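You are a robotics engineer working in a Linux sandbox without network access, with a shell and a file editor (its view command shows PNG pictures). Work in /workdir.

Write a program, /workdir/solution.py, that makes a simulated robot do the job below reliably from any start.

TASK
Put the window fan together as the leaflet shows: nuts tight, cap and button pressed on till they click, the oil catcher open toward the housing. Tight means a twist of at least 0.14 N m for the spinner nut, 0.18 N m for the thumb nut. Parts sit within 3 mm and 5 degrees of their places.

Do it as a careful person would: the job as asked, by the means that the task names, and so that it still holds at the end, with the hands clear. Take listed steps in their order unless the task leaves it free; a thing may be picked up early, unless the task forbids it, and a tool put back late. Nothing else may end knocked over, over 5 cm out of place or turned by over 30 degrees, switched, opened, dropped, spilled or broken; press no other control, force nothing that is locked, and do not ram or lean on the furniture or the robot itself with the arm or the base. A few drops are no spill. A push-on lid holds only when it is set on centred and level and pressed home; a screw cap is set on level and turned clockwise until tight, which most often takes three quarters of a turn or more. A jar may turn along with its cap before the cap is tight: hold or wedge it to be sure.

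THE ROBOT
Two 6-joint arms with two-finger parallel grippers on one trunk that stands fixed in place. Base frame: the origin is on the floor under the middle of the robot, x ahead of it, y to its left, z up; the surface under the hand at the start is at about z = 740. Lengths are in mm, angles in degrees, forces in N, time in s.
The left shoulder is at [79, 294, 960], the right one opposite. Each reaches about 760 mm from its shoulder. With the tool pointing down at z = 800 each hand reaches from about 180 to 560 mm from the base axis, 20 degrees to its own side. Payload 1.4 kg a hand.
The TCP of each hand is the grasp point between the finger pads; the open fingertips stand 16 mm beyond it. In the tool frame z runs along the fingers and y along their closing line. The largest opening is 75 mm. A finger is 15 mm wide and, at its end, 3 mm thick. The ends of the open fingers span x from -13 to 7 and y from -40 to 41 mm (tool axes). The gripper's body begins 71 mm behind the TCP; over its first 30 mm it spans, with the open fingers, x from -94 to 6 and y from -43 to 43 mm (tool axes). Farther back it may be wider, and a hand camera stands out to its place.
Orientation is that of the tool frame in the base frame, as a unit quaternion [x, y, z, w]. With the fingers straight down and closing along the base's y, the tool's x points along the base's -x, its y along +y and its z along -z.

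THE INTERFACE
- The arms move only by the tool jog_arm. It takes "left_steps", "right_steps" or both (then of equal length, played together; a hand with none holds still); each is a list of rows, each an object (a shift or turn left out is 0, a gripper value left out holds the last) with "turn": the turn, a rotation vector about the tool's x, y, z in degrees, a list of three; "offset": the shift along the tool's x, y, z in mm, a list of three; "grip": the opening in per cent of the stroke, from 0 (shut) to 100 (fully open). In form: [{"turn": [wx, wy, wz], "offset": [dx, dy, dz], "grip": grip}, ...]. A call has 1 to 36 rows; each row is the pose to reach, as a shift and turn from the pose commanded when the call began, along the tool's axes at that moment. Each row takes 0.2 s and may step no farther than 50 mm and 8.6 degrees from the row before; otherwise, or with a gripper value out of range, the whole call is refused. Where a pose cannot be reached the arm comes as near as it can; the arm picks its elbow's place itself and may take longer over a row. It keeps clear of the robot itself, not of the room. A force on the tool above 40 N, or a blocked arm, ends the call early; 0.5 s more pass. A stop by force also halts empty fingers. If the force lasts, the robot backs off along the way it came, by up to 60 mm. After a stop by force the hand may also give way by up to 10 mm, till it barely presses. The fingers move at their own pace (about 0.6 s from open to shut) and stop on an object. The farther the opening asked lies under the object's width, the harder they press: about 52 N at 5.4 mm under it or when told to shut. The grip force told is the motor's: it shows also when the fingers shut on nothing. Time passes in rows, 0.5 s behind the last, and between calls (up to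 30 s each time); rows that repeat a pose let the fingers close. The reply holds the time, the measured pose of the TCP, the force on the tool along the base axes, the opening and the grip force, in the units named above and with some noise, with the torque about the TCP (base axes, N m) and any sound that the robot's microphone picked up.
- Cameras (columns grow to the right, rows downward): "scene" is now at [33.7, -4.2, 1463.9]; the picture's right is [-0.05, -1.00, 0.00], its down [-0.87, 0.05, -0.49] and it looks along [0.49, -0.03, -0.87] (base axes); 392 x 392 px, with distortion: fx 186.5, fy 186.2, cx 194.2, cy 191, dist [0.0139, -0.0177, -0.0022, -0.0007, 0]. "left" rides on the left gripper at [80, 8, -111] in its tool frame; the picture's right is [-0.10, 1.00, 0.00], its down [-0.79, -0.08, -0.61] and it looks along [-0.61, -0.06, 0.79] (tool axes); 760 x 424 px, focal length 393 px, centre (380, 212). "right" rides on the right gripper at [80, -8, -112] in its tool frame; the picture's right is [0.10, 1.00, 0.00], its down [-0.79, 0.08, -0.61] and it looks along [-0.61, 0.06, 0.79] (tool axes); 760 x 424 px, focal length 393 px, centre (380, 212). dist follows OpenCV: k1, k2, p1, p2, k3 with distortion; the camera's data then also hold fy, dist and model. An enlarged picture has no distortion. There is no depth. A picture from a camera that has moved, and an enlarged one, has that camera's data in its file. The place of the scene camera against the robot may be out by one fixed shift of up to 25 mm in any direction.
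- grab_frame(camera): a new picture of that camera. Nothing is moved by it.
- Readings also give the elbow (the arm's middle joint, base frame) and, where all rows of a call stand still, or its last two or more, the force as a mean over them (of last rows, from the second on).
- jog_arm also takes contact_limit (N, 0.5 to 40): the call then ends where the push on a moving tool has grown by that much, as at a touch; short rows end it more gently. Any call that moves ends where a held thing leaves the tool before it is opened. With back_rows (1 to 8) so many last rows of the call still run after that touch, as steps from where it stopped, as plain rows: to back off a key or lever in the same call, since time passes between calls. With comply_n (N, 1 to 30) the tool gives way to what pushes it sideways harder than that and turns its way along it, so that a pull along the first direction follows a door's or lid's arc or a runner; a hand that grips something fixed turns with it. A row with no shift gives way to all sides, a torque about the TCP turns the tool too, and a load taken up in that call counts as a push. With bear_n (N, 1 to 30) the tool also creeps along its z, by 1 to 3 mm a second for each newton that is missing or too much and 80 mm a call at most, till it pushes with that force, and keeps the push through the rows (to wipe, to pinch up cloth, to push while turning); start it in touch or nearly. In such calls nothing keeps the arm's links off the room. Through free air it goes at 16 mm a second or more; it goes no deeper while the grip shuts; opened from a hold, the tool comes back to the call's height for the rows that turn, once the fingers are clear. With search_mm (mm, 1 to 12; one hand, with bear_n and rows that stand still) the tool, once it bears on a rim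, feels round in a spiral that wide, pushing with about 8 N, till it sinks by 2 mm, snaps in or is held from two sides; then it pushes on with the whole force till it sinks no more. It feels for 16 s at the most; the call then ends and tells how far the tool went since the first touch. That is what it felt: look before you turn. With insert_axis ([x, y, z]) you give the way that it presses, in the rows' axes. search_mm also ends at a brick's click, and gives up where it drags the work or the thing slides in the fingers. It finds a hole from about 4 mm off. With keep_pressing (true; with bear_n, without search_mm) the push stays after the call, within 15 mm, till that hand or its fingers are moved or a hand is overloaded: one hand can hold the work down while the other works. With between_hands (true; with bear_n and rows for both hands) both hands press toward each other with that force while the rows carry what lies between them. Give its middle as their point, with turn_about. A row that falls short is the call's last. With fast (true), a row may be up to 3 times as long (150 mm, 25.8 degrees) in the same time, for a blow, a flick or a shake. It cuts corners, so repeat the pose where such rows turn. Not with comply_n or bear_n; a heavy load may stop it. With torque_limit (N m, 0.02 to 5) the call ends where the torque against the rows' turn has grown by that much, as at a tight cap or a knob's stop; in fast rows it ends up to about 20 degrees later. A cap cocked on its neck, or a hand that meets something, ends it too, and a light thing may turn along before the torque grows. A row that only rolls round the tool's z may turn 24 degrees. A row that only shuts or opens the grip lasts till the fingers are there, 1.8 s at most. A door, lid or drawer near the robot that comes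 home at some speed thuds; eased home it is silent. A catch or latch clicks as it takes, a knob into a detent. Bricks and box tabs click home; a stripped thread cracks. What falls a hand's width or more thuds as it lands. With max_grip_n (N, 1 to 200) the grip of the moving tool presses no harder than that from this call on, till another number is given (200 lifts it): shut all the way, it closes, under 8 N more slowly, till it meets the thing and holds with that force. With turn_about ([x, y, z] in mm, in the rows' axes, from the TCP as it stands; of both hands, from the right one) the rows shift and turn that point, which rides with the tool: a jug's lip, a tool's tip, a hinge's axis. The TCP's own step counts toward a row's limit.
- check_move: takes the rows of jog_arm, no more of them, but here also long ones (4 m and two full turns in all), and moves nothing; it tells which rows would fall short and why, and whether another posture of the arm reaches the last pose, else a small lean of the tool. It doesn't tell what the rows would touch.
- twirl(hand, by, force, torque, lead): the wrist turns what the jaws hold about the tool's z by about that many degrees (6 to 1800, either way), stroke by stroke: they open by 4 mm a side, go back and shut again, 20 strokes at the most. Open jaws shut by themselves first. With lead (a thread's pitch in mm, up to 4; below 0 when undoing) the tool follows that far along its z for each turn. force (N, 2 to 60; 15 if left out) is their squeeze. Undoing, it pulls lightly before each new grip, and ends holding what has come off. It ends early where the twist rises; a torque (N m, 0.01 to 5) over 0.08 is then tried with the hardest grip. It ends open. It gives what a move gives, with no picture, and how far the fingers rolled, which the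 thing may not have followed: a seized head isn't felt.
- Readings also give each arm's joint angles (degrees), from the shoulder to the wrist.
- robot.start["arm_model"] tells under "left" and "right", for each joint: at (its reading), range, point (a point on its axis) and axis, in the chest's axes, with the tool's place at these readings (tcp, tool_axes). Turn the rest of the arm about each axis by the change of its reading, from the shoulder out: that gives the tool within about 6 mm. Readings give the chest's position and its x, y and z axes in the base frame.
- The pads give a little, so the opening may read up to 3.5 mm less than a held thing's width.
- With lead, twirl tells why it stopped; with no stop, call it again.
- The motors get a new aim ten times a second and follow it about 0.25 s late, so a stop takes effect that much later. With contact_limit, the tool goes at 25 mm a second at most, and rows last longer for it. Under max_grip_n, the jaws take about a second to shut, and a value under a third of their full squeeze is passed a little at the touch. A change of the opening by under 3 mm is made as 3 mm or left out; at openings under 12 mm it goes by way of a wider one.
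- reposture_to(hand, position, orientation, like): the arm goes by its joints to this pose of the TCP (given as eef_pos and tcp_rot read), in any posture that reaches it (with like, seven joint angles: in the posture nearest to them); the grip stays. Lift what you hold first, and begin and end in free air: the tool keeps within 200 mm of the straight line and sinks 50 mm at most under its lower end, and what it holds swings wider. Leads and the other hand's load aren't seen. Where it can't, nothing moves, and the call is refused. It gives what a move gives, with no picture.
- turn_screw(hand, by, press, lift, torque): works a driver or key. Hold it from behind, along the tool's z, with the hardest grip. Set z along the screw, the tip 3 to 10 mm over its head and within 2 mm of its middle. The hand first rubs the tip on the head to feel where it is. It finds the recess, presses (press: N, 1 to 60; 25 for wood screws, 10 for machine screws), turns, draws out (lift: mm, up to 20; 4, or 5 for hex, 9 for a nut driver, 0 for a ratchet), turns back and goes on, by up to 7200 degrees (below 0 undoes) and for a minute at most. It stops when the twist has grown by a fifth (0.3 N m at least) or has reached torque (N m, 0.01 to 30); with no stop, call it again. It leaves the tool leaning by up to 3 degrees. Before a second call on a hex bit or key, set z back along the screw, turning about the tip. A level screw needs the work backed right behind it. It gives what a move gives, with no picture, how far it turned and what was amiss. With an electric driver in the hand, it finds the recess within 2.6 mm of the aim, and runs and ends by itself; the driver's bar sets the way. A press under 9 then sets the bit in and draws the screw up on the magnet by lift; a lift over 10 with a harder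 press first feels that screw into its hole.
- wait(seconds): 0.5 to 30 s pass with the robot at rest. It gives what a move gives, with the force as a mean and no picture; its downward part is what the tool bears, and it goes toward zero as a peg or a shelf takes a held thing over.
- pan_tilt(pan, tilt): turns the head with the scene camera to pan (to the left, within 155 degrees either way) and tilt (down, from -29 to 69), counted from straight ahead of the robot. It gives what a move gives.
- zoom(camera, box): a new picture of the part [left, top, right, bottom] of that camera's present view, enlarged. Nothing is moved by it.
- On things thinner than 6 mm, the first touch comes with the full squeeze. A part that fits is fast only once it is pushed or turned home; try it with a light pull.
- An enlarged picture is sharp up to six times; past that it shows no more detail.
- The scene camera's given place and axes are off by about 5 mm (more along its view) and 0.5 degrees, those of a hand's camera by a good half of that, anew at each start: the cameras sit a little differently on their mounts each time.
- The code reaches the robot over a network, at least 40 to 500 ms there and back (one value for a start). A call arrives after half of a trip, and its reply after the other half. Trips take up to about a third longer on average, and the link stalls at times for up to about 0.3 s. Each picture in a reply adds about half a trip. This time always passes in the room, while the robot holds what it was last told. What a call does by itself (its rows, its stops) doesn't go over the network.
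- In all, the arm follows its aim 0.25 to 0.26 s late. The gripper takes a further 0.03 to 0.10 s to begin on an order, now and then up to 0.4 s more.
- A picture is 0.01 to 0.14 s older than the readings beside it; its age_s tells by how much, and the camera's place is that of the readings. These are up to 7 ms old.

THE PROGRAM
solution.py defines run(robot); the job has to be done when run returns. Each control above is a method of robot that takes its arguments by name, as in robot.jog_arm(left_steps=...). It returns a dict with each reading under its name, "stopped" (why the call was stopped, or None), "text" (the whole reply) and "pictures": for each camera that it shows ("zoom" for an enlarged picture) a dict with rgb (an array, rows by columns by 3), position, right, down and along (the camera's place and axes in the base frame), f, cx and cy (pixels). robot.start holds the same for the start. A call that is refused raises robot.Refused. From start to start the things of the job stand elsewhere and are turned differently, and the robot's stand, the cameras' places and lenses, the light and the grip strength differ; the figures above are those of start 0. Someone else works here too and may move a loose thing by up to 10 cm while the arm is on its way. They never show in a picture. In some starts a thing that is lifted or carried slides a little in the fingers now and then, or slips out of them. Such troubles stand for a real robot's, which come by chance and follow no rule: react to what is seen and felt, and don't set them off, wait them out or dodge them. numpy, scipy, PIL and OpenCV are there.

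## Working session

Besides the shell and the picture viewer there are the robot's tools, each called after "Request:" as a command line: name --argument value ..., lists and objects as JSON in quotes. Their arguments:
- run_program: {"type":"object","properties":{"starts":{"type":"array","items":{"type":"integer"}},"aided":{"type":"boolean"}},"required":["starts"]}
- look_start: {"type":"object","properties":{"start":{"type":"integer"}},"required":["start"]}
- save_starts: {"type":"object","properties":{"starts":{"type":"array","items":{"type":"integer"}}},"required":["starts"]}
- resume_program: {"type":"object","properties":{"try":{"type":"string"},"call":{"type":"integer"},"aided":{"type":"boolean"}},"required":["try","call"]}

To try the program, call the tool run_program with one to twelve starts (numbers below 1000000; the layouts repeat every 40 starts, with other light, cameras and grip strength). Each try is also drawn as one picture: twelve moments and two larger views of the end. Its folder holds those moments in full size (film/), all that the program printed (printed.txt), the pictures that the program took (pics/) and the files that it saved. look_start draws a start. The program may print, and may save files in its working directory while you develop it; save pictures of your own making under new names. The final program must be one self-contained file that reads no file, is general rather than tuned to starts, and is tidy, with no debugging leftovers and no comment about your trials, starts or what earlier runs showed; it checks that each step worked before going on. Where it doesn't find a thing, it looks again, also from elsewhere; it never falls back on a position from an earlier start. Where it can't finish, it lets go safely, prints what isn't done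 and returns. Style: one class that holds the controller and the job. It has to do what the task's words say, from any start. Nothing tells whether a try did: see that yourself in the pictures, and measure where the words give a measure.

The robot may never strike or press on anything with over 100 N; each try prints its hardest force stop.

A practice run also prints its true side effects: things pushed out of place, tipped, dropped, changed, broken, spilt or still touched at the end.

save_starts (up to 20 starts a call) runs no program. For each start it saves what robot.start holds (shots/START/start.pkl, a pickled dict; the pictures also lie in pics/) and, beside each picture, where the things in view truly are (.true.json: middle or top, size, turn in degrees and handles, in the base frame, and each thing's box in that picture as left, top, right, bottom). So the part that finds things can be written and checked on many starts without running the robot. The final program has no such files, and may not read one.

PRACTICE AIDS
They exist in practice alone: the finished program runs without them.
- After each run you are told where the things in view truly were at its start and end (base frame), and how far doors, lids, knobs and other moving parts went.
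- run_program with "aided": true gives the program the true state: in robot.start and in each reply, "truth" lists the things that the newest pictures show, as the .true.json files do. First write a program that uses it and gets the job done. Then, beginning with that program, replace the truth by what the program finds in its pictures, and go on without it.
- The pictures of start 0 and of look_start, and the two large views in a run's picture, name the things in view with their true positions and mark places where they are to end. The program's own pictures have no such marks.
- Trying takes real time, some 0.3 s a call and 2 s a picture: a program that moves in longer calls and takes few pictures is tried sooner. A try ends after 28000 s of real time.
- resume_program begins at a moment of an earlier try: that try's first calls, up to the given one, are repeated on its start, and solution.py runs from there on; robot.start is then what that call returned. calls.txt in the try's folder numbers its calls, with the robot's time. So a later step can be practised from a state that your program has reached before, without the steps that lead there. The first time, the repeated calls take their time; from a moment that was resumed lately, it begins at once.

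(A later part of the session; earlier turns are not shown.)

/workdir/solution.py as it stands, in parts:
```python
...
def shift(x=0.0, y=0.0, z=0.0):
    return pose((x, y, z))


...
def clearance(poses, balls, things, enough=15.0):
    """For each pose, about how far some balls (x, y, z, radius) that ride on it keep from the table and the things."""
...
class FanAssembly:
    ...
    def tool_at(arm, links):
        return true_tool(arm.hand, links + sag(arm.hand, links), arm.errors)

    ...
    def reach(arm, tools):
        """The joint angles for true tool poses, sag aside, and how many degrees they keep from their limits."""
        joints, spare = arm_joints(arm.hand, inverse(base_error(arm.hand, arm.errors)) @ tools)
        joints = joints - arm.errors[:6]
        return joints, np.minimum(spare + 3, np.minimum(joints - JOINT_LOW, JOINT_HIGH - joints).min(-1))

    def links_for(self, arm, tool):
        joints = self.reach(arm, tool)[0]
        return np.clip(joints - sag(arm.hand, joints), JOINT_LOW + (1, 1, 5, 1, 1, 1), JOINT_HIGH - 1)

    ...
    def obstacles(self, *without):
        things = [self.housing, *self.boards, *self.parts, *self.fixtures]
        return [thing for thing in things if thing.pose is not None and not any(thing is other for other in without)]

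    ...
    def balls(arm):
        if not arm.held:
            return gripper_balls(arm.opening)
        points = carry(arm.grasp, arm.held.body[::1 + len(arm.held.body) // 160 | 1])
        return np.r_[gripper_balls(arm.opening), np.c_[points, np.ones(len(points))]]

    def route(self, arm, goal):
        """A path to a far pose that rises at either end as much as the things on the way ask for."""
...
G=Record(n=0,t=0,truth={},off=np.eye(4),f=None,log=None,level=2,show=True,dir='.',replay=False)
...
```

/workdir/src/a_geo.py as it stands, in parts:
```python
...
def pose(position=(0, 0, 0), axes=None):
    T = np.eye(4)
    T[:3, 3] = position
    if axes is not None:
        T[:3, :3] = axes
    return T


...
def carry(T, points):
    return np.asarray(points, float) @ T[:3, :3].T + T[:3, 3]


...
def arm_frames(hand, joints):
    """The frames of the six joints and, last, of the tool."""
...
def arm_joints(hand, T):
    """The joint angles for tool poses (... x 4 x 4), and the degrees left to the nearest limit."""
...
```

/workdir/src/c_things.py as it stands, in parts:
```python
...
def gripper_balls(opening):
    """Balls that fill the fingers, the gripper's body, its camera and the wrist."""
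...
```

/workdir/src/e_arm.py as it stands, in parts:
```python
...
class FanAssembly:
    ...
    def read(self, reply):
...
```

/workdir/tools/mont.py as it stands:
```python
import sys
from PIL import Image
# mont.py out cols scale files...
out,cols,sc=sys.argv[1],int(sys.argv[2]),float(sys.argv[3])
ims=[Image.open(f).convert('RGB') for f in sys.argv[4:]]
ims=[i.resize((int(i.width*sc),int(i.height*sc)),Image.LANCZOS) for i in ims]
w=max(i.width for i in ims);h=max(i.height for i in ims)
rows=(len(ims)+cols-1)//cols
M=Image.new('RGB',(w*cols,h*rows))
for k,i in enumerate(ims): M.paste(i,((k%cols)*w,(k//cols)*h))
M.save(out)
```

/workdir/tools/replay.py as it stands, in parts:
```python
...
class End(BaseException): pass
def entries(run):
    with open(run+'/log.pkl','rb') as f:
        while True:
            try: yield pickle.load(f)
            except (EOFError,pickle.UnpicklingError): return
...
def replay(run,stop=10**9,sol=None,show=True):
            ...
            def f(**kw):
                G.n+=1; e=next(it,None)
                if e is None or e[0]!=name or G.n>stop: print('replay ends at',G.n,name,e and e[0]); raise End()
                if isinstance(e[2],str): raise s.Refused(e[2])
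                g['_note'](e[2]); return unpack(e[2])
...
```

```bash
cd /workdir && for s in 5 7 8; do echo "== $s"; grep -E 'TROUBLE|DONE|END|TEXT|Traceback|TIGHT|hook|board|REFUSED|plan |way ' runs/012_start$s/dbg.txt | cut -c1-230; done
```

```text
== 5
49 hook right 1.71 [18. 65. 50. 57. -1. 8.] 16 108.67
85 hook right 1.30 [15. 49. 81. 51. -2. 46.] 17 18.84
131 plan brass spacer 2.93 direct 2.93 pick 1.25 place 1.36 True
131   way right [0. 0. 10.] 0 [51. 47. 90. 43. -2. 72.] [14. 51. 77. 53. -2. 96.]
137 TROUBLE it isn't where it was
150 plan brass spacer 2.93 direct 2.93 pick 1.33 place 1.36 True
150   way right [0. 0. 10.] 0 [44. 47. 91. 43. -2. 75.] [14. 51. 77. 53. -2. 96.]
177 DONE brass spacer T[0,1,0]/0/-10 t 381.60
177 plan grease ring 6.98 direct 6.98 pick 3.49 place 1.61 True
177   way left [0. -78.1 51. ] 35 [-11. 67. 43. 43. 18. 31.] [-49. 57. 59. 36. 16. 25.]
212 DONE grease ring T[-1,0,0]/0/135 t 444.20
212 plan fan wheel 4.52 direct 4.52 pick 1.65 place 1.82 True
212   way right [0. 0. 27.] -5 [51. 71. 38. 70. 4. -109.] [12. 48. 76. 56. -7. 94.]
245 DONE fan wheel T[-1,1,0]/0/118 t 515.30
245 plan red washer 12.23 direct 12.23 pick 4.72 place 2.31 True
245   way left [0. 0. 9.] 45 [-24. 80. 31. 26. -5. -6.] [-47. 56. 67. 14. -6. -6.]
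302 DONE red washer T[0,1,0]/0/-111 t 608.00
302 plan spinner nut inf direct inf pick inf place 3.00 True
302 TROUBLE no hand can take it as it lies
315 plan spinner nut inf direct inf pick inf place 3.00 True
315 TROUBLE no hand can take it as it lies
324 plan spinner nut inf direct inf pick inf place 3.00 True
324 TROUBLE no hand can take it as it lies
333 plan spinner nut 4.26 direct 4.26 pick 1.05 place 3.00 True
333   way right [0. 0. 9.] 0 [-4. 46. 91. 45. -2. 87.] [25. 46. 75. 60. -2. -103.]
336 plan spinner nut 8.62 direct 12.08 pick 1.74 place 3.00 False
336   way right [0. 0. 11.] -15 [3. 45. 91. 45. 15. 94.] [32. 36. 118. 32. -17. 72.]
338 plan spinner nut 16.73 direct inf pick 2.17 place 3.00 False
338   way right [0. 0. 9.] 100 [-6. 53. 79. 55. -6. 80.] [48. 28. 123. 22. -9. -41.]
340 plan spinner nut 8.41 direct 12.30 pick 1.86 place 3.00 False
340   way right [0. 0. 11.] -15 [2. 48. 85. 50. 12. 89.] [32. 36. 118. 32. -17. 72.]
342 plan spinner nut 19.60 direct inf pick 4.08 place 3.00 False
342   way right [0. 0. 9.] -70 [-4. 48. 88. 48. -28. -95.] [52. 31. 119. 15. -14. -36.]
347 TEXT ['stopped in row 3 (right hand): the force on the tool passed its limit at 52 N (the readings are from after the stop); the commanded pose is now the measured one']
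348 TROUBLE the arm was stopped on its way
361 plan spinner nut inf direct inf pick inf place 3.00 True
361 TROUBLE no hand can take it as it lies
362 END T[0,1,0]/0/-10 T[-1,-1,0]/0/136 T[-1,1,0]/0/118 T[0,1,0]/0/-111 T[-10,-138,-66]/30/-103 T[128,-268,-57]/0/-90 T[-224,-379,-107]/0/89 T[-52,-219,-107]/0/89 T[-44,-251,-110]/0/-60 T[41,363,2]/0/45 T[-2,-152,-36]/0/-90
== 7
49 hook right 1.44 [28. 57. 64. 53. 4. 27.] 0 189.63
93 hook right 1.12 [36. 32. 111. 35. 2. 26.] 0 28.31
138 plan brass spacer 3.02 direct 3.02 pick 1.29 place 1.10 True
138   way right [0. 0. 10.] 0 [73. 71. 43. 64. 2. -98.] [45. 31. 113. 35. 2. -79.]
144 TEXT ["right hand out of reach, approached as far as the arm can: row 17 (row 17: the arm would meet the robot's body; short by 4.0 mm and 0.0 degrees)"]
145 TROUBLE the arm was stopped on its way
159 plan brass spacer 3.03 direct 3.03 pick 1.30 place 1.10 True
159   way right [0. 0. 10.] 0 [73. 71. 43. 64. 2. -98.] [45. 31. 113. 35. 2. -79.]
162 TEXT ["right hand out of reach, approached as far as the arm can: row 17 (row 17: the arm would meet the robot's body; short by 4.0 mm and 0.0 degrees)"]
163 TROUBLE the arm was stopped on its way
177 plan brass spacer 3.03 direct 3.03 pick 1.30 place 1.10 True
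177   way right [0. 0. 10.] 0 [73. 71. 43. 64. 2. -98.] [45. 31. 113. 35. 2. -79.]
180 TEXT ["right hand out of reach, approached as far as the arm can: row 17 (row 17: the arm would meet the robot's body; short by 4.0 mm and 0.0 degrees)"]
181 TROUBLE the arm was stopped on its way
195 plan brass spacer 3.03 direct 3.03 pick 1.30 place 1.10 True
195   way right [0. 0. 10.] 0 [73. 71. 43. 64. 2. -98.] [45. 31. 113. 35. 2. -79.]
198 TEXT ["right hand out of reach, approached as far as the arm can: row 17 (row 17: the arm would meet the robot's body; short by 5.0 mm and 0.0 degrees)"]
199 TROUBLE the arm was stopped on its way
213 plan brass spacer 3.03 direct 3.03 pick 1.30 place 1.10 True
213   way right [0. 0. 10.] 0 [73. 71. 43. 64. 2. -98.] [45. 31. 113. 35. 2. -79.]
216 TEXT ["right hand out of reach, approached as far as the arm can: row 18 (row 18: the arm would meet the robot's body; short by 13.0 mm and 0.0 degrees)"]
217 TROUBLE the arm was stopped on its way
223 END T[-70,278,-26]/0/14 T[285,325,-20]/0/-90 T[133,226,-28]/0/-90 T[330,180,-50]/0/-90 T[65,-135,-66]/29/-11 T[275,-265,-57]/0/-90 T[123,-276,-102]/90/-86 T[57,-419,-97]/0/1 T[-21,-256,-120]/0/66 T[-93,206,-8]/0/-167 T[17,-307
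== 8
44 hook right 4.95 [25. 77. 34. 33. 4. 7.] 20 204.90
90 hook right 1.65 [34. 59. 62. 53. 2. 6.] 16 39.46
140 plan brass spacer 4.11 direct 4.11 pick 1.47 place 2.02 True
140   way left [0. 0. 10.] 15 [8. 52. 80. 36. -3. -14.] [-37. 64. 52. 50. 1. 1.]
169 DONE brass spacer T[-1,0,0]/0/16 t 352.20
169 plan grease ring 11.81 direct 11.81 pick 5.73 place 1.77 True
169   way left [0. 78.1 51. ] 55 [5. 72. 46. 11. -20. -17.] [-24. 40. 105. -15. 22. 13.]
254 DONE grease ring T[1,-1,0]/0/59 t 492.10
254 plan fan wheel 4.74 direct 4.74 pick 1.53 place 2.47 True
254   way left [0. 0. 27.] -10 [-13. 52. 76. 57. 1. -0.] [-45. 60. 55. 64. -9. 103.]
284 DONE fan wheel T[-2,1,0]/0/83 t 544.80
296 board 0.72 [47.55 36.46] -2.69
305 Traceback (most recent call last):
    self.slide_board(board, board.pose[:2, 3] - (35, 0))
  File "solution.py", line 1369, in slide_board
```

```bash
cd /workdir && cat tools/replay.py | head -30; ls runs/012_start0/*.jpg | tr '\n' ' ' | sed 's#runs/012_start0/##g'
```

```text
# replay.py rundir [stop call] : runs ./solution.py (or SOL=) on the logged replies; debug goes to tmp/rp
import sys,pickle,os,cv2,numpy as np
class End(BaseException): pass
def entries(run):
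    with open(run+'/log.pkl','rb') as f:
        while True:
            try: yield pickle.load(f)
            except (EOFError,pickle.UnpicklingError): return
def unpack(r):
    for v in r['pictures'].values(): v['rgb']=cv2.imdecode(np.frombuffer(v['rgb'],np.uint8),1)
    return r
def replay(run,stop=10**9,sol=None,show=True):
    g={}; sol=sol or os.environ.get('SOL','/workdir/solution.py'); exec(compile(open(sol).read(),sol,'exec'),g); G=g['G']; G.replay=True; G.show=show; G.dir='/workdir/tmp/rp'; os.system('rm -rf /workdir/tmp/rp; mkdir -p /workdir/tmp/rp'); it=entries(run)
    class R:
        class Refused(Exception): pass
        start=unpack(next(it)[2])
        def __getattr__(s,name):
            def f(**kw):
                G.n+=1; e=next(it,None)
                if e is None or e[0]!=name or G.n>stop: print('replay ends at',G.n,name,e and e[0]); raise End()
                if isinstance(e[2],str): raise s.Refused(e[2])
                g['_note'](e[2]); return unpack(e[2])
            return f
    g['_note'](R.start)
    try: g['run'](R())
    except End: pass
    return g
if __name__=='__main__': replay(sys.argv[1],*map(int,sys.argv[2:]))
o0017_flat.jpg o0018_flat.jpg o0019_flat.jpg o0020_flat.jpg o0023_cal.jpg o0025_cal.jpg o0027_cal.jpg o0030_cal.jpg o0032_cal.jpg o0037_cal.jpg o0039_cal.jpg o0041_cal.jpg o0044_cal.jpg o0047_cal.jpg o0076_flat.jpg o0085_flat.jpg o0102_flat.jpg o0111_flat.jpg o0114_cal.jpg o0117_cal.jpg o0120_cal.jpg o0126_cal.jpg o0129_cal.jpg o0131_cal.jpg o0134_inspect.jpg o0139_held.jpg o0140_flat.jpg o0144_seat0.jpg o0144_seat1.jpg o0147_seat0.jpg o0147_seat1.jpg o0171_seat0.jpg o0171_seat1.jpg o0175_inspect.jpg o0182_held.jpg o0183_flat.jpg o0186_seat0.jpg o0187_held.jpg o0189_seat0.jpg o0204_seat0.jpg o0206_inspect.jpg o0211_held.jpg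 o0212_flat.jpg o0215_seat0.jpg o0219_seat0.jpg o0233_seat0.jpg o0236_inspect.jpg o0242_held.jpg o0243_flat.jpg o0247_seat0.jpg o0247_seat1.jpg o0250_seat0.jpg o0250_seat1.jpg o0260_seat0.jpg o0260_seat1.jpg o0265_inspect.jpg o0270_held.jpg o0271_flat.jpg o0275_seat0.jpg o0275_seat1.jpg o0278_seat0.jpg o0278_seat1.jpg o0292_seat0.jpg o0292_seat1.jpg o0295_seat0.jpg o0295_seat1.jpg o0452_seat0.jpg o0452_seat1.jpg o0457_seat0.jpg o0457_seat1.jpg o0475_seat0.jpg o0475_seat1.jpg o0480_seat0.jpg o0480_seat1.jpg o0502_seat0.jpg o0502_seat1.jpg o0507_seat0.jpg o0507_seat1.jpg o0529_seat0.jpg o0529_seat1.jpg o0534_seat0.jpg o0534_seat1.jpg o0556_seat0.jpg o0556_seat1.jpg o0561_end.jpg 
```

```bash
cd /workdir && awk '$1+0>=284' runs/012_start8/dbg.txt | cut -c1-200 | head -50; python tools/mont.py tmp/m.jpg 2 1 runs/012_start0/o0452_seat1.jpg runs/012_start0/o0270_held.jpg runs/012_start0/o0265_inspect.jpg runs/012_start0/o0278_seat1.jpg
```

```text
284  seat using 0.91 87 [0.9 1. -0.7 0.1] part 0.85 [-0. 0.2 0.3 -0.5 0.1 -0. ]
284  gap [0.3 0.3 2.3] 0.17 T[-2,1,0]/0/83
284 DONE fan wheel T[-2,1,0]/0/83 t 544.80
289.   shove 10.63 [-6. 0. -14.] [0.12 -0.12 0.17 -2.36 -0.24 -0.32] [8.7, 0.5, 13.3]
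290.   shove 11.95 [-7.36 -0.04 -14. ] [0.21 0.09 -0.16 -4.29 -0.24 -0.69] [10.8, -0.5, 12.1]
291.   shove 50.18 [-9.87 0.08 -14. ] [-0.5 0.18 0.5 3.66 -0.24 -0.39] [7.7, 0.1, 13.4]
296 board 0.72 [47.55 36.46] -2.69
305 watch 0.00 [458.1 -16.2 804.5] tilt 0 dir -172 yaw -80.6 | err [ 282.4 -501.3 -211.5] tilt 7 yaw 15.0
305 Traceback (most recent call last):
```

View /workdir/tmp/m.jpg

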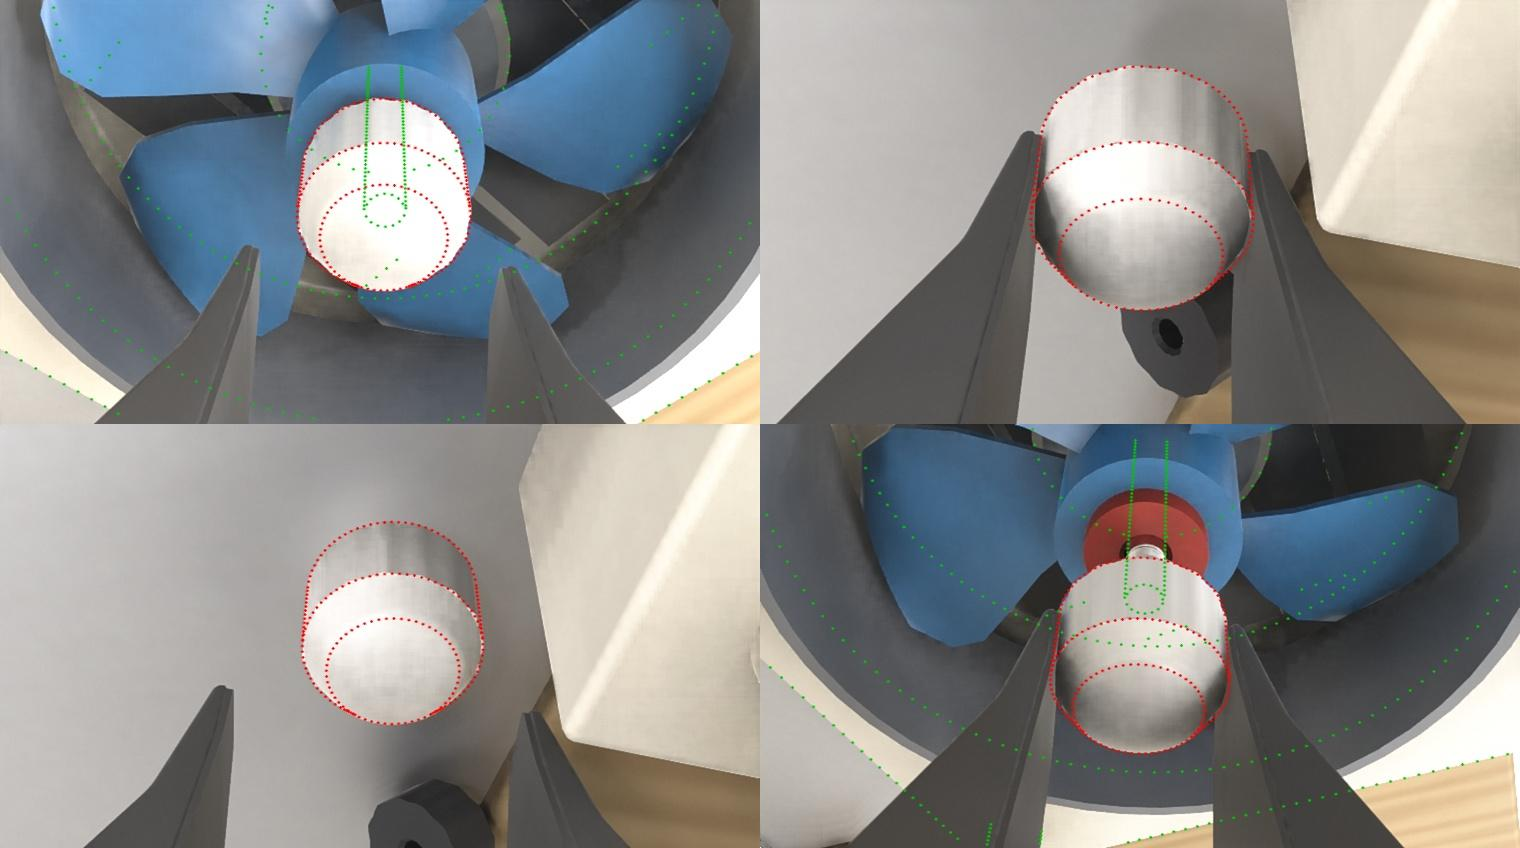

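View /workdir/runs/012_start8/film.png

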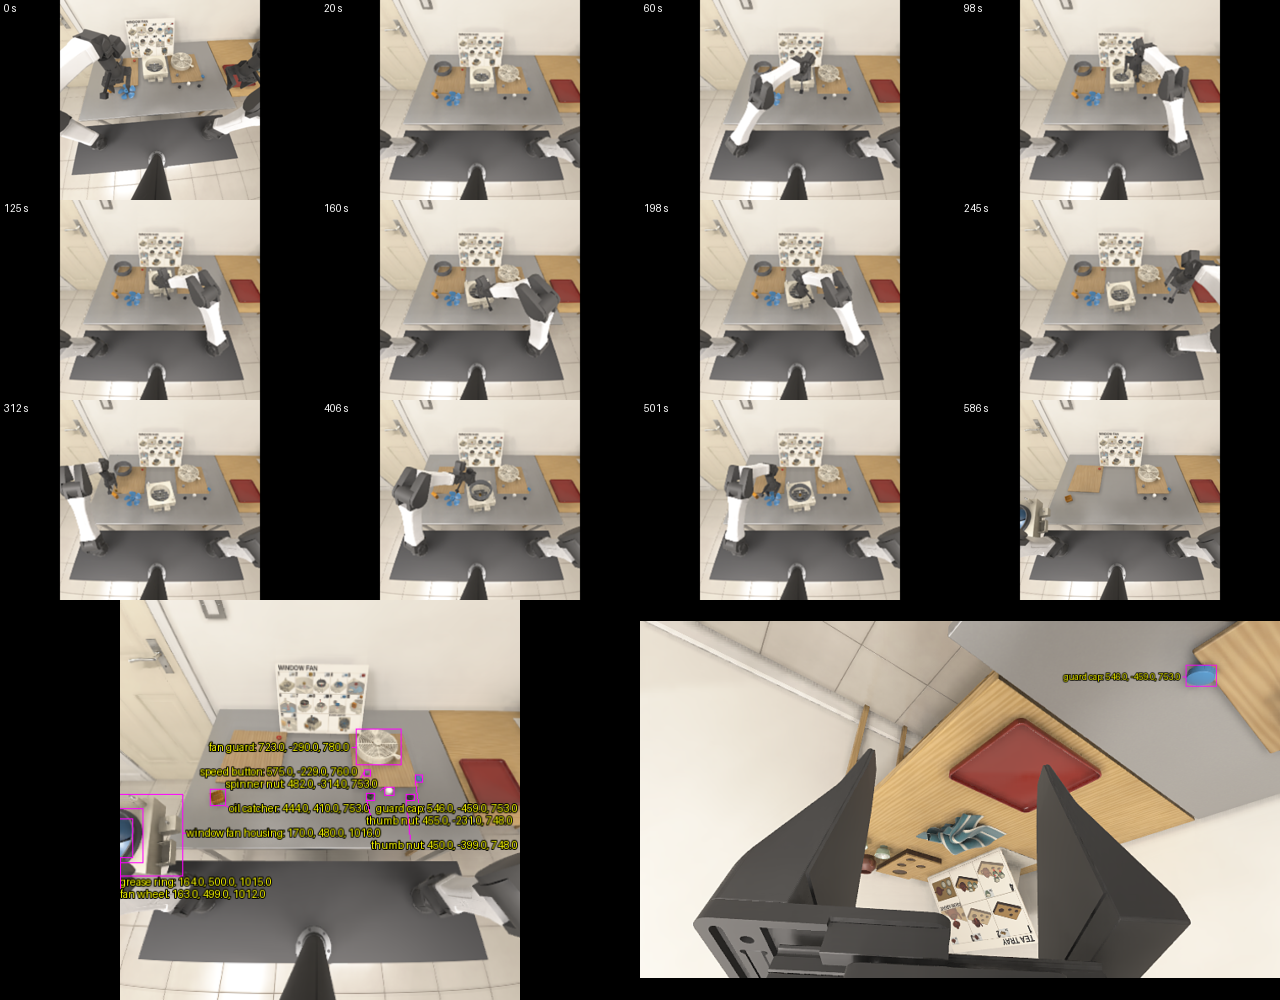

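```bash
cd /workdir && awk '$1+0>=169 && $1+0<=254' runs/012_start8/dbg.txt | grep -v settle | cut -c1-150 | head -70; echo; awk '$1+0>=245 && $1+0<=302' runs/012_start5/dbg.txt | grep -v settle | cut -c1-150 | head -60
```

```text
169  seat using 0.76 373 [0.4 0. -0.2 -0.1] part 0.95 [0.2 -1.1 -0.7 -0.1 -0.1 0. ]
169  gap [0. -0.9 -0.9] 0.36 T[-1,0,0]/0/16
169 DONE brass spacer T[-1,0,0]/0/16 t 352.20
169 plan grease ring 11.81 direct 11.81 pick 5.73 place 1.77 True
169   way left [0. 78.1 51. ] 55 [5. 72. 46. 11. -20. -17.] [-24. 40. 105. -15. 22. 13.]
172.   options 0/-106:103,0.95
172 inspect grease ring 0.95 [779.9 349.9 777.2] tilt 0 dir -106 yaw -0.0 | err [4.2 1. 1.2] tilt 0 yaw 140.0
175  gripped 2.40 [0. -1.2 -1. 0.2 -0.2 -0. ]
177 held grease ring 0.85 [1.38 0.28 -1.63 0.67 0.23 0.31] 2.40
178 watch 0.91 [457.9 -16.4 804.5] tilt 0 dir -172 yaw -80.5 | err [-0.7 1.5 5.5] tilt 0 yaw -80.0
181  seat using 0.88 75 [2.3 -1.1 -1.5 0.4] part 0.83 [0.1 -0.2 -0.2 -0.2 -0.1 0.3]
185  seat using 0.78 80 [2. -1.8 -0.7 0.4] part 0.86 [0. 0. -0. -0. -0. 0.]
190   lower 33.59 36.47 [1. -0.7 36.6 0. -0.2 -0.3] T[2,-4,36]/1/59
191   lower 28.59 36.05 [3.1 1.7 35.7 0.6 -0.5 -0.1] T[5,-6,36]/1/59
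193   jiggle 36.26 [3.1 1.6 35.9 0.5 -0.4 -0.1] T[4,-7,35]/1/59
198  seat using 0.80 76 [2.1 -1.7 -0.7 0.6] part 0.84 [-0. -0. 0. 0.1 -0.4 -0.1]
202   lower 34.32 36.24 [0.4 0.1 36.2 0.1 -0.2 0.1] T[3,-3,36]/1/59
203   lower 29.32 36.10 [2.4 2.5 35.5 0.8 -0.6 0.1] T[5,-6,35]/1/59
205   jiggle 36.38 [3. 2.6 35.8 0.9 -0.6 -0. ] T[5,-5,35]/1/59
209  seat using 0.86 80 [1.6 -1.3 -0.7 0.3] part 0.83 [-0.1 -0. 0.1 -0. -0.3 -0. ]
214   lower 33.21 36.11 [0.4 -0.2 36.1 0. 0. -0.2] T[2,-3,36]/0/59
215   lower 28.21 35.42 [3.3 1.3 35.1 0.7 -0.7 -0.3] T[3,-7,35]/2/59
217   jiggle 36.62 [3.8 2.5 36.2 0.8 -0.7 -0.2] T[5,-5,35]/2/59
220  seat using 0.82 84 [1. -1. -0.9 -0.3] part 0.85 [-0.1 0. 0.1 -0. -0.4 -0. ]
225   lower 33.63 36.75 [0.8 2.1 36.4 0.4 -0.2 -0. ] T[5,-3,36]/1/59
226   lower 28.63 37.06 [2.9 4.4 36.3 1.1 -0.7 -0.3] T[8,-4,36]/2/59
228   jiggle 36.98 [2.5 4.3 36.2 1. -0.6 -0.2] T[7,-5,35]/2/59
230  seat using 0.82 81 [2.1 -2.2 -0.1 0.6] part 0.84 [-0. 0. 0. -0. -0.1 -0. ]
232   lower 33.29 37.33 [0.3 0.6 37.4 -0. -0.1 -0.1] T[4,-2,37]/0/59
233   lower 28.29 36.16 [0.7 1.3 36.1 0.2 -0.2 -0.1] T[5,-2,36]/1/59
234   lower 23.29 36.40 [3.7 5.6 35.6 1.2 -1. -0. ] T[9,-4,36]/2/59
236   jiggle 35.65 [2.4 4.1 35.1 0.8 -0.6 -0. ] T[6,-6,35]/2/59
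237   lower 25.90 35.49 [2.9 5.2 34.6 1.2 -0.9 0. ] T[7,-6,35]/2/59
241  seat using 0.84 78 [3.1 -0.6 -0.4 0.7] part 0.84 [-0. -0. 0.1 -0. -0.1 -0. ]
246   lower 35.11 35.24 [-1. -1. 35.2 -0. 0.2 -0.1] T[1,-1,35]/0/59
247   lower 30.11 29.73 [-1.3 -1.2 29.7 -0.1 0.2 -0.1] T[1,0,29]/0/59
248   lower 18.11 17.65 [-1.5 -1.3 17.7 -0.1 0.2 -0. ] T[1,0,17]/0/59
249   lower 6.11 4.80 [-1.2 -1. 5. -0.3 0.2 0.1] T[1,-1,4]/0/59
250   lower -1.80 0.46 [-1.5 -0.8 0.6 -0.2 0.2 0.1] T[1,-1,0]/0/59
254  seat using 0.77 158 [0.4 -0.3 -0.4 -0.5] part 0.90 [0.4 -2.8 -0.4 0.1 -0.1 -0. ]
254  gap [0.9 -0.8 0.1] 0.50 T[1,-1,0]/0/59
254 DONE grease ring T[1,-1,0]/0/59 t 492.10
254 plan fan wheel 4.74 direct 4.74 pick 1.53 place 2.47 True
254   way left [0. 0. 27.] -10 [-13. 52. 76. 57. 1. -0.] [-45. 60. 55. 64. -9. 103.]

245  seat using 0.81 165 [-0.6 0.8 -0.3 0.2] part 0.96 [-0.4 0.3 0.4 -0.3 0.5 0. ]
245  gap [0.5 0.6 1.8] 0.18 T[-1,1,0]/0/118
245 DONE fan wheel T[-1,1,0]/0/118 t 515.30
245 plan red washer 12.23 direct 12.23 pick 4.72 place 2.31 True
245   way left [0. 0. 9.] 45 [-24. 80. 31. 26. -5. -6.] [-47. 56. 67. 14. -6. -6.]
250.   options 0/41:66,0.99 0/152:63,0.98 92/-177:14,0.57
250 inspect red washer 0.99 [664.9 39.5 759.9] tilt 0 dir 41 yaw -0.0 | err [ 1.8 -0.1 -0.1] tilt 0 yaw -90.0
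253  gripped 24.80 [0.5 0.1 0.2 -0.1 0. 0. ]
255 held red washer 0.97 [0.67 -0.23 0.4 0.1 0.12 -0.09] 24.80
256 watch 0.87 [ 459.1 -136.2 804.5] tilt 0 dir 163 yaw -91.7 | err [ 0.4 -0.3 5.5] tilt 0 yaw -92.0
259  seat using 0.82 273 [-0.1 0.4 -0.2 -0.1] part 0.93 [-0.3 -0.1 0.4 0. 0.1 -0. ]
262  seat using 0.83 264 [-0.8 -0.3 -0.3 -0.2] part 0.93 [0.2 0. -0.3 -0.1 0. 0.1]
267   lower 13.81 18.88 [2. -0.5 18.9 -0.4 -0.6 0.1] T[1,-1,20]/1/-111
269   jiggle 19.35 [1.9 -0.7 19.4 0. -0.7 -0. ] T[1,-1,20]/1/-111
273  seat using 0.84 261 [-0.4 0.1 0.1 -0.1] part 0.94 [-0. -0. -0. 0.1 -0. -0.1]
278   lower 15.53 19.10 [0.6 0.6 19.1 -0.1 -0.2 0. ] T[1,2,20]/0/-111
279   lower 10.53 18.31 [1.8 -0.2 18.3 -0.4 -0.7 -0. ] T[2,1,20]/1/-111
281   jiggle 18.31 [0.8 1.7 18.3 -0.2 -0.3 0.4] T[2,3,20]/0/-111
284  seat using 0.83 267 [-1.2 -0.6 0.1 -0.2] part 0.95 [0. 0. -0. -0. 0.1 0. ]
289   lower 18.91 23.36 [0.5 -0.4 23.4 -0.3 -0.3 0. ] T[0,0,25]/1/-111
290   lower 13.91 19.71 [0.4 -0.3 19.7 -0.2 -0.1 0. ] T[0,0,21]/0/-111
291   lower 8.91 14.20 [-0.1 0.1 14.2 -0.2 -0.2 0. ] T[0,1,15]/0/-111
292   lower -1.80 4.90 [0.6 -0.1 4.9 -0.2 -0.2 0. ] T[0,0,6]/1/-111
293   lower -3.80 4.01 [1. -0.3 4. -0.3 -0.3 0. ] T[0,0,5]/1/-111
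295   jiggle 2.78 [-0.2 0.4 2.8 -0.1 -0.1 -0.1] T[0,1,4]/0/-111
296   lower -3.49 1.53 [0.9 -0.1 1.5 -0.2 -0.5 -0.1] T[0,1,3]/1/-111
297   lower -5.49 0.82 [0.8 -0. 0.8 -0.3 -0.4 -0. ] T[1,1,2]/1/-111
302  seat using 0.84 249 [-1.1 -0.9 -0.1 -0.2] part 0.95 [-0.2 -0.1 -1.6 0.4 0.3 -0. ]
302  gap [0.5 -0.1 -0.3] 0.06 T[0,1,0]/0/-111
302 DONE red washer T[0,1,0]/0/-111 t 608.00
302 plan spinner nut inf direct inf pick inf place 3.00 True
302 TROUBLE no hand can take it as it lies
```

```bash
cd /workdir && grep -E 'found spinner|inspect spinner|options' runs/012_start5/dbg.txt | cut -c1-170 | tail -22; python tools/mont.py tmp/m.jpg 3 0.7 runs/012_start5/o03[34]*_inspect.jpg; grep -o '"name": "spinner nut"[^}]*' shots/5/pics/*scene*.true.json | head -1
```

```text
85 found spinner nut 0.23 [834. 469.7 755.8] tilt 87 dir 117 yaw 118.7 | err [362.8 745.4 -3.2] tilt 30 yaw -103.0
113 found spinner nut 0.31 [809.7 466.1 755.5] tilt 90 dir -58 yaw -66.2 | err [338.6 741.8 -3.5] tilt 30 yaw -103.0
137.   options 89/151:-17,0.06 90/-30:-19,0.06 88/-152:-15,0.04
150 found spinner nut 0.31 [809.4 465.9 755.5] tilt 90 dir -58 yaw -61.4 | err [338.2 741.6 -3.5] tilt 30 yaw -103.0
153.   options 0/-21:77,0.99 89/-122:10,0.48 89/-105:9,0.50
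182.   options 0/-81:101,0.87
217.   options 0/-125:52,0.98
250.   options 0/41:66,0.99 0/152:63,0.98 92/-177:14,0.57
315 found spinner nut 0.25 [878.4 494.2 755.6] tilt 90 dir 120 yaw 119.7 | err [407.1 770.1 -3.4] tilt 30 yaw -103.0
324 found spinner nut 0.31 [809.7 466.2 755.4] tilt 90 dir -58 yaw -64.5 | err [338.6 741.9 -3.6] tilt 30 yaw -103.0
333 found spinner nut 0.16 [ 467.2 -276.1 763.3] tilt 0 dir -76 yaw 0.0 | err [-2.2 -1.2 4.3] tilt 30 yaw -103.0
336.   options 32/92:36,0.79 27/85:36,0.76 32/92:35,0.78
336 inspect spinner nut 0.79 [ 470.3 -276.2 759.9] tilt 32 dir 92 yaw 0.4 | err [ 0.9 -1.3 0.9] tilt 30 yaw -103.0
338.   options 105/-86:18,0.87 102/-110:16,0.76 11/52:14,0.81
338 inspect spinner nut 0.87 [ 470.7 -281. 755.8] tilt 105 dir -86 yaw 4.9 | err [ 1.3 -6.2 -3.2] tilt 30 yaw -103.0
340.   options 30/88:46,0.86 30/88:46,0.86 25/79:37,0.84
340 inspect spinner nut 0.86 [ 468.9 -275.8 760. ] tilt 30 dir 88 yaw 3.4 | err [-0.5 -1. 1. ] tilt 30 yaw -103.0
342.   options 96/-88:20,0.83 6/59:15,0.72 96/-101:15,0.68
342 inspect spinner nut 0.83 [ 470.8 -283.6 754.4] tilt 96 dir -88 yaw 1.6 | err [ 1.5 -8.8 -4.6] tilt 30 yaw -103.0
345.   options 29/89:43,0.97 83/91:28,0.68 30/-88:26,0.65
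345 inspect spinner nut 0.97 [ 469.8 -277.3 759.9] tilt 29 dir 89 yaw 2.8 | err [ 0.5 -2.4 0.9] tilt 30 yaw -103.0
361 found spinner nut 0.24 [873.7 491.6 755.8] tilt 90 dir 119 yaw 119.4 | err [402.5 767.5 -3.2] tilt 30 yaw -103.0
"name": "spinner nut", "centre": [481.0, -280.0, 759.0], "size": [32.0, 32.0, 26.0], "yaw": -103.0, "tilt": 30, "foot_top_z": [738.0, 780.0], "box": [233, 173, 241, 181]
```

View /workdir/tmp/m.jpg

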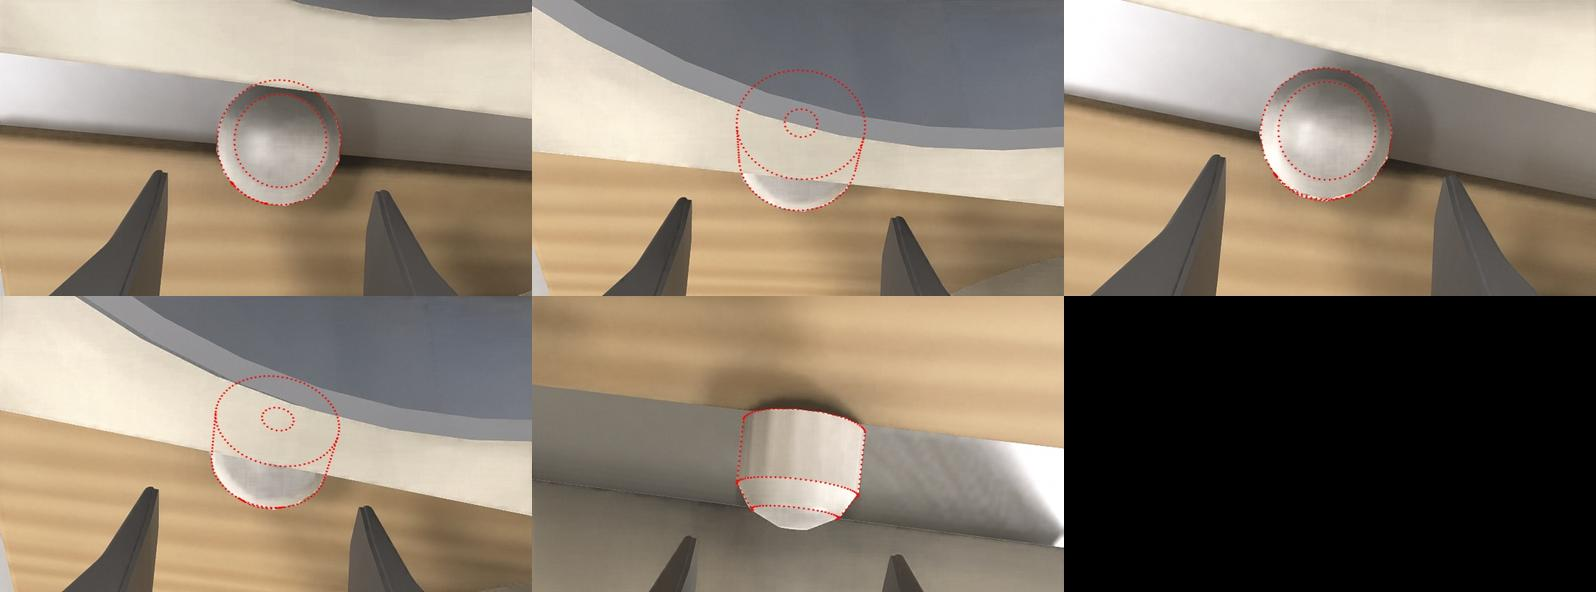

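```bash
cd /workdir && cat dev/lib.py; cat > tmp/q.py <<'E'
import sys; sys.path.insert(0,'tools')
from replay import entries
exec(''.join(open('src/'+f).read() for f in ('a_geo.py','b_shape.py','c_things.py')))
np.set_printoptions(precision=1,suppress=True,linewidth=200)
for n,(name,kw,r) in enumerate(entries('runs/012_start7')):
    if n in(144,162,216):
        T=pose(r['right_eef_pos'],Rotation.from_quat(r['right_tcp_rot']).as_matrix()); q=arm_joints('right',T)[0]
        print(n,len(kw['right_steps']),T[:3,3],q,[f[:3,3] for f in arm_frames('right',q)[2:5]], 'left',r['left_eef_pos'])
        b=gripper_balls(36); p=carry(T,b[:,:3]); i=np.argsort(p[:,0]-b[:,3])[:5]; print(np.c_[p[i],b[i,3]])
for n,(name,kw,r) in enumerate(entries('runs/012_start0')):
    if 468<=n<=492 and name=='jog_arm':
        t=[t for t in r['truth'] if t['name']=='spinner nut']; print(n,{k:v for k,v in kw.items() if 'steps' not in k},kw['right_steps'][0].get('grip'),r['right_grip_width'],r['right_grasp_force'],r['right_joint angles'][-1],r['right_wrist_torque'],t and t[0]['yaw'])
E
python tmp/q.py; tail -5 runs/012_start0/printed.txt; ls runs/012_start0
```

```text
import sys,json,glob,pickle,os,time
for _f in sorted(glob.glob('/workdir/src/*.py')):
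    if os.path.basename(_f)[0] in 'abcd': exec(compile(open(_f).read(),_f,'exec'))
from PIL import Image
np.set_printoptions(precision=2,suppress=True,linewidth=200)
def loadpic(f):
    j=json.load(open(f[:-4]+'.json')); j['rgb']=np.array(Image.open(f).convert('RGB')); return j
def truepose(t):
    T=pose(t['centre'])@turn(z=t['yaw'])
    if 'housing' in t['name']: T[2,3]=740; return T@shift(y=21)
    return T@shift(z=-t['size'][2]/2)
144 19 [264.3 194.5 812.3] [ 72.9  68.2  37.4  72.1   2.2 -97.5] [array([ 137.9,  -46.6, 1058.2]), array([ 212. ,  194.3, 1050.3]), array([212.9, 197.2, 976.4])] left [174.1, 498.8, 1081.5]
[[ 165.2  168.8  864.9    5. ]
 [ 166.9  178.6  865.2    5. ]
 [ 176.5  173.4  879.6   14. ]
 [ 168.5  188.5  865.6    5. ]
 [ 209.3  195.2 1050.    45. ]]
162 19 [264.2 197.8 819.8] [ 73.   68.5  35.1  73.5   2.2 -97.4] [array([ 137.6,  -45.9, 1056.7]), array([ 211.2,  195.3, 1057.6]), array([212.3, 198.9, 983.8])] left [173.2, 497.9, 1081.6]
[[ 165.   171.5  871.8    5. ]
 [ 166.6  181.4  872.3    5. ]
 [ 176.2  176.   886.6   14. ]
 [ 168.3  191.2  872.7    5. ]
 [ 208.6  196.1 1057.4   45. ]]
216 19 [264.4 196.3 819.7] [ 73.   68.3  35.5  73.5   2.2 -97.3] [array([ 137.7,  -46.3, 1057.6]), array([ 211.6,  194.8, 1057.5]), array([212.6, 198.2, 983.7])] left [173.0, 496.4, 1081.7]
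[[ 165.1  170.4  871.9    5. ]
 [ 166.8  180.3  872.3    5. ]
 [ 176.4  175.   886.6   14. ]
 [ 168.5  190.1  872.7    5. ]
 [ 208.8  195.7 1057.3   45. ]]
468 {} None 30.6 51.7 -9.1 [-0.05, -0.02, 0.14] 165.0
469 {} None 30.6 51.4 -8.6 [0.07, 0.08, 0.44] 165.0
470 {} None 30.6 51.8 -6.9 [0.07, 0.03, 0.47] 165.0
471 {} None 30.6 52.1 -7.1 [0.02, 0.01, 0.0] 165.0
472 {'max_grip_n': 200} 53.333333333333336 40.7 0.1 -7.1 [-0.02, 0.01, 0.0] 165.0
473 {} None 40.7 0.0 -7.2 [0.03, -0.07, -0.01] 165.0
476 {'max_grip_n': 200} 66.26666666666667 49.7 0.1 -7.2 [0.03, 0.01, -0.01] 165.0
477 {} None 49.7 0.0 -7.2 [0.01, -0.05, -0.01] 165.0
478 {} 57.333333333333336 42.6 0.0 -9.5 [-0.01, 0.01, -0.01] 165.0
481 {'max_grip_n': 200} 54.666666666666664 42.6 0.0 -9.5 [0.0, 0.05, -0.03] 165.0
482 {} None 42.6 0.0 -9.5 [-0.03, 0.05, -0.02] 165.0
483 {'fast': True} None 42.6 0.1 -107.2 [0.01, 0.03, -0.02] 165.0
484 {'max_grip_n': 15} 0.0 31.1 13.6 -107.3 [-0.04, -0.02, 0.03] 165.0
485 {'fast': True, 'torque_limit': 0.2} None 31.5 15.1 -103.0 [0.05, -0.07, -0.16] 170.0
487 {'max_grip_n': 200} 54.666666666666664 41.4 0.2 -102.8 [0.02, -0.01, 0.02] 170.0
488 {} None 41.4 0.1 -107.0 [0.01, 0.01, -0.04] 170.0
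489 {'fast': True} None 41.4 0.0 -9.6 [0.02, 0.0, 0.04] 170.0
490 {'max_grip_n': 200} 0.0 30.6 52.2 -9.5 [0.0, -0.03, 0.0] 170.0
491 {} None 30.6 52.1 -9.0 [0.06, 0.16, 0.19] 170.0
492 {} None 30.6 52.0 -7.4 [0.08, 0.15, 0.25] 168.0
Not done: spinner nut, fan guard, thumb nut, thumb nut, guard cap, oil catcher, speed button. With the first of these, it isn't home.
calls.txt
dbg.txt
film
film.png
log.pkl
o0017_flat.jpg
o0018_flat.jpg
o0019_flat.jpg
o0020_flat.jpg
o0023_cal.jpg
o0025_cal.jpg
o0027_cal.jpg
o0030_cal.jpg
o0032_cal.jpg
o0037_cal.jpg
o0039_cal.jpg
o0041_cal.jpg
o0044_cal.jpg
o0047_cal.jpg
o0076_flat.jpg
o0085_flat.jpg
o0102_flat.jpg
o0111_flat.jpg
o0114_cal.jpg
o0117_cal.jpg
o0120_cal.jpg
o0126_cal.jpg
o0129_cal.jpg
o0131_cal.jpg
o0134_inspect.jpg
o0139_held.jpg
o0140_flat.jpg
o0144_seat0.jpg
o0144_seat1.jpg
o0147_seat0.jpg
o0147_seat1.jpg
o0171_seat0.jpg
o0171_seat1.jpg
o0175_inspect.jpg
o0182_held.jpg
o0183_flat.jpg
o0186_seat0.jpg
o0187_held.jpg
o0189_seat0.jpg
o0204_seat0.jpg
o0206_inspect.jpg
o0211_held.jpg
o0212_flat.jpg
o0215_seat0.jpg
o0219_seat0.jpg
o0233_seat0.jpg
o0236_inspect.jpg
o0242_held.jpg
o0243_flat.jpg
o0247_seat0.jpg
o0247_seat1.jpg
o0250_seat0.jpg
o0250_seat1.jpg
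o0260_seat0.jpg
o0260_seat1.jpg
o0265_inspect.jpg
o0270_held.jpg
o0271_flat.jpg
o0275_seat0.jpg
o0275_seat1.jpg
o0278_seat0.jpg
o0278_seat1.jpg
o0292_seat0.jpg
o0292_seat1.jpg
o0295_seat0.jpg
o0295_seat1.jpg
o0452_seat0.jpg
o0452_seat1.jpg
o0457_seat0.jpg
o0457_seat1.jpg
o0475_seat0.jpg
o0475_seat1.jpg
o0480_seat0.jpg
o0480_seat1.jpg
o0502_seat0.jpg
o0502_seat1.jpg
o0507_seat0.jpg
o0507_seat1.jpg
o0529_seat0.jpg
o0529_seat1.jpg
o0534_seat0.jpg
o0534_seat1.jpg
o0556_seat0.jpg
o0556_seat1.jpg
o0561_end.jpg
pics
printed.txt
solution.py
```

```bash
cd /workdir && cat > tmp/q.py <<'E'
import sys; sys.path.insert(0,'tools')
from replay import *
g=replay('runs/012_start0',183,'runs/012_start0/solution.py',False); globals().update({k:v for k,v in g.items() if k!='__name__'})
s=G.s; arm=s.arms[0]; part=arm.held; goal=s.tool_at(arm,arm.planned); arm.planned=arm.joints
start=s.tool_at(arm,arm.planned)
for T in (start,goal):
    for lift in (0,30,70,120,180):
        l=s.links_for(arm,shift(z=lift)@T); print(lift,l,s.reach(arm,shift(z=lift)@T),(s.tool_at(arm,l)@arm.grasp)[:3,3])
path=s.route(arm,goal)
for l in path:
    T=s.tool_at(arm,l); print(l,(T@arm.grasp)[:3,3],clearance(T[None],s.balls(arm),s.obstacles(part),26))
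E
time python tmp/q.py
```

```text
replay ends at 184 jog_arm jog_arm
0 [   5.31   67.79   34.51   73.94   10.4  -103.44] (array([   5.31,   68.37,   34.7 ,   73.96,   10.37, -103.44]), np.float64(14.03596882355167)) [680.52 297.23 775.24]
30 [   5.33   70.64   22.     83.61   10.4  -103.42] (array([   5.33,   71.22,   22.18,   83.63,   10.37, -103.42]), np.float64(4.365324967329485)) [680.52 297.23 805.25]
70 [   5.36   70.65   19.     87.     10.4  -103.39] (array([   5.36,   71.22,   13.61,   92.21,   10.38, -103.39]), np.float64(-10.914246592762515)) [675.66 297.04 817.47]
120 [   5.39   65.73   19.     87.     10.4  -103.35] (array([   5.39,   66.28,   13.61,   97.16,   10.38, -103.35]), np.float64(-31.169585546574766)) [685.34 297.78 868.45]
180 [   5.44   60.31   19.     87.     10.4  -103.3 ] (array([   5.44,   60.83,   13.61,  102.62,   10.38, -103.3 ]), np.float64(-59.949964987328315)) [690.91 298.24 925.39]
0 [-32.82  42.38  69.9   64.78  11.57 -94.87] (array([-32.82,  42.86,  70.08,  64.8 ,  11.54, -94.87]), np.float64(23.12880578061862)) [476.77 -52.72 824.99]
30 [-32.77  41.61  64.36  71.09  11.57 -94.82] (array([-32.77,  42.09,  64.54,  71.11,  11.54, -94.82]), np.float64(16.88755975107027)) [476.77 -52.72 855.  ]
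70 [-32.71  42.12  54.4   80.56  11.57 -94.76] (array([-32.71,  42.6 ,  54.58,  80.58,  11.54, -94.76]), np.float64(7.419350673217082)) [476.77 -52.72 895.  ]
120 [-32.64  47.8   32.56  87.    11.57 -94.68] (array([-32.64,  48.29,  32.72,  96.76,  11.54, -94.68]), np.float64(-8.76095703087067)) [516.11 -79.11 963.8 ]
180 [-32.54  51.85  19.    87.    11.58 -94.59] (array([-32.54,  52.32,  13.61, 111.86,  11.55, -94.59]), np.float64(-44.351349544208276)) [ 545.48  -98.29 1012.34]
[   5.31   68.27   31.93   76.11   10.4  -103.43] [680.62 297.27 782.39] [26.]
[   5.32   68.75   29.34   78.29   10.4  -103.42] [680.33 297.27 789.5 ] [26.]
[   5.33   69.22   26.76   80.47   10.4  -103.41] [679.69 297.26 796.58] [26.]
[   5.34   69.7    24.17   82.64   10.4  -103.4 ] [678.7  297.21 803.61] [26.]
[   5.35   70.17   21.59   84.82   10.4  -103.4 ] [677.35 297.14 810.58] [26.]
[   5.36   70.65   19.     87.     10.4  -103.39] [675.66 297.04 817.47] [26.]
[   2.98   68.87   21.21   86.6    10.47 -102.85] [672.47 270.62 823.3 ] [24.53]
[   0.6    67.08   23.42   86.2    10.55 -102.31] [667.88 244.46 829.02] [11.67]
[  -1.78   65.3    25.64   85.79   10.62 -101.77] [661.92 218.64 834.64] [3.25]
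[  -4.16   63.52   27.85   85.39   10.69 -101.23] [654.6  193.25 840.14] [-0.83]
[  -6.54   61.73   30.06   84.99   10.77 -100.69] [645.97 168.36 845.52] [1.19]
[  -8.92   59.95   32.27   84.59   10.84 -100.15] [636.04 144.06 850.77] [11.07]
[-11.3   58.17  34.49  84.18  10.91 -99.61] [624.88 120.4  855.89] [22.43]
[-13.68  56.38  36.7   83.78  10.99 -99.07] [612.51  97.46 860.87] [6.56]
[-16.06  54.6   38.91  83.38  11.06 -98.54] [598.98  75.32 865.7 ] [12.95]
[-18.44  52.82  41.12  82.98  11.13 -98.  ] [584.35  54.02 870.38] [26.]
[-20.82  51.03  43.34  82.57  11.21 -97.46] [568.68  33.64 874.91] [26.]
[-23.19  49.25  45.55  82.17  11.28 -96.92] [552.01  14.23 879.27] [26.]
[-25.57  47.47  47.76  81.77  11.35 -96.38] [534.42  -4.15 883.47] [26.]
[-27.95  45.68  49.97  81.37  11.43 -95.84] [515.98 -21.47 887.49] [26.]
[-30.33  43.9   52.18  80.96  11.5  -95.3 ] [496.73 -37.67 891.34] [26.]
[-32.71  42.12  54.4   80.56  11.57 -94.76] [476.77 -52.72 895.  ] [26.]
[-32.73  42.16  56.98  77.93  11.57 -94.78] [477.87 -53.45 883.34] [26.]
[-32.75  42.21  59.56  75.3   11.57 -94.8 ] [478.52 -53.89 871.65] [26.]
[-32.77  42.25  62.15  72.67  11.57 -94.82] [478.74 -54.03 859.94] [26.]
[-32.78  42.29  64.73  70.04  11.57 -94.83] [478.52 -53.89 848.24] [25.75]
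[-32.8   42.34  67.31  67.41  11.57 -94.85] [477.86 -53.45 836.59] [25.57]
[-32.82  42.38  69.9   64.78  11.57 -94.87] [476.77 -52.72 824.99] [19.18]
real	0m41.687s
user	0m40.823s
sys	0m0.787s
```

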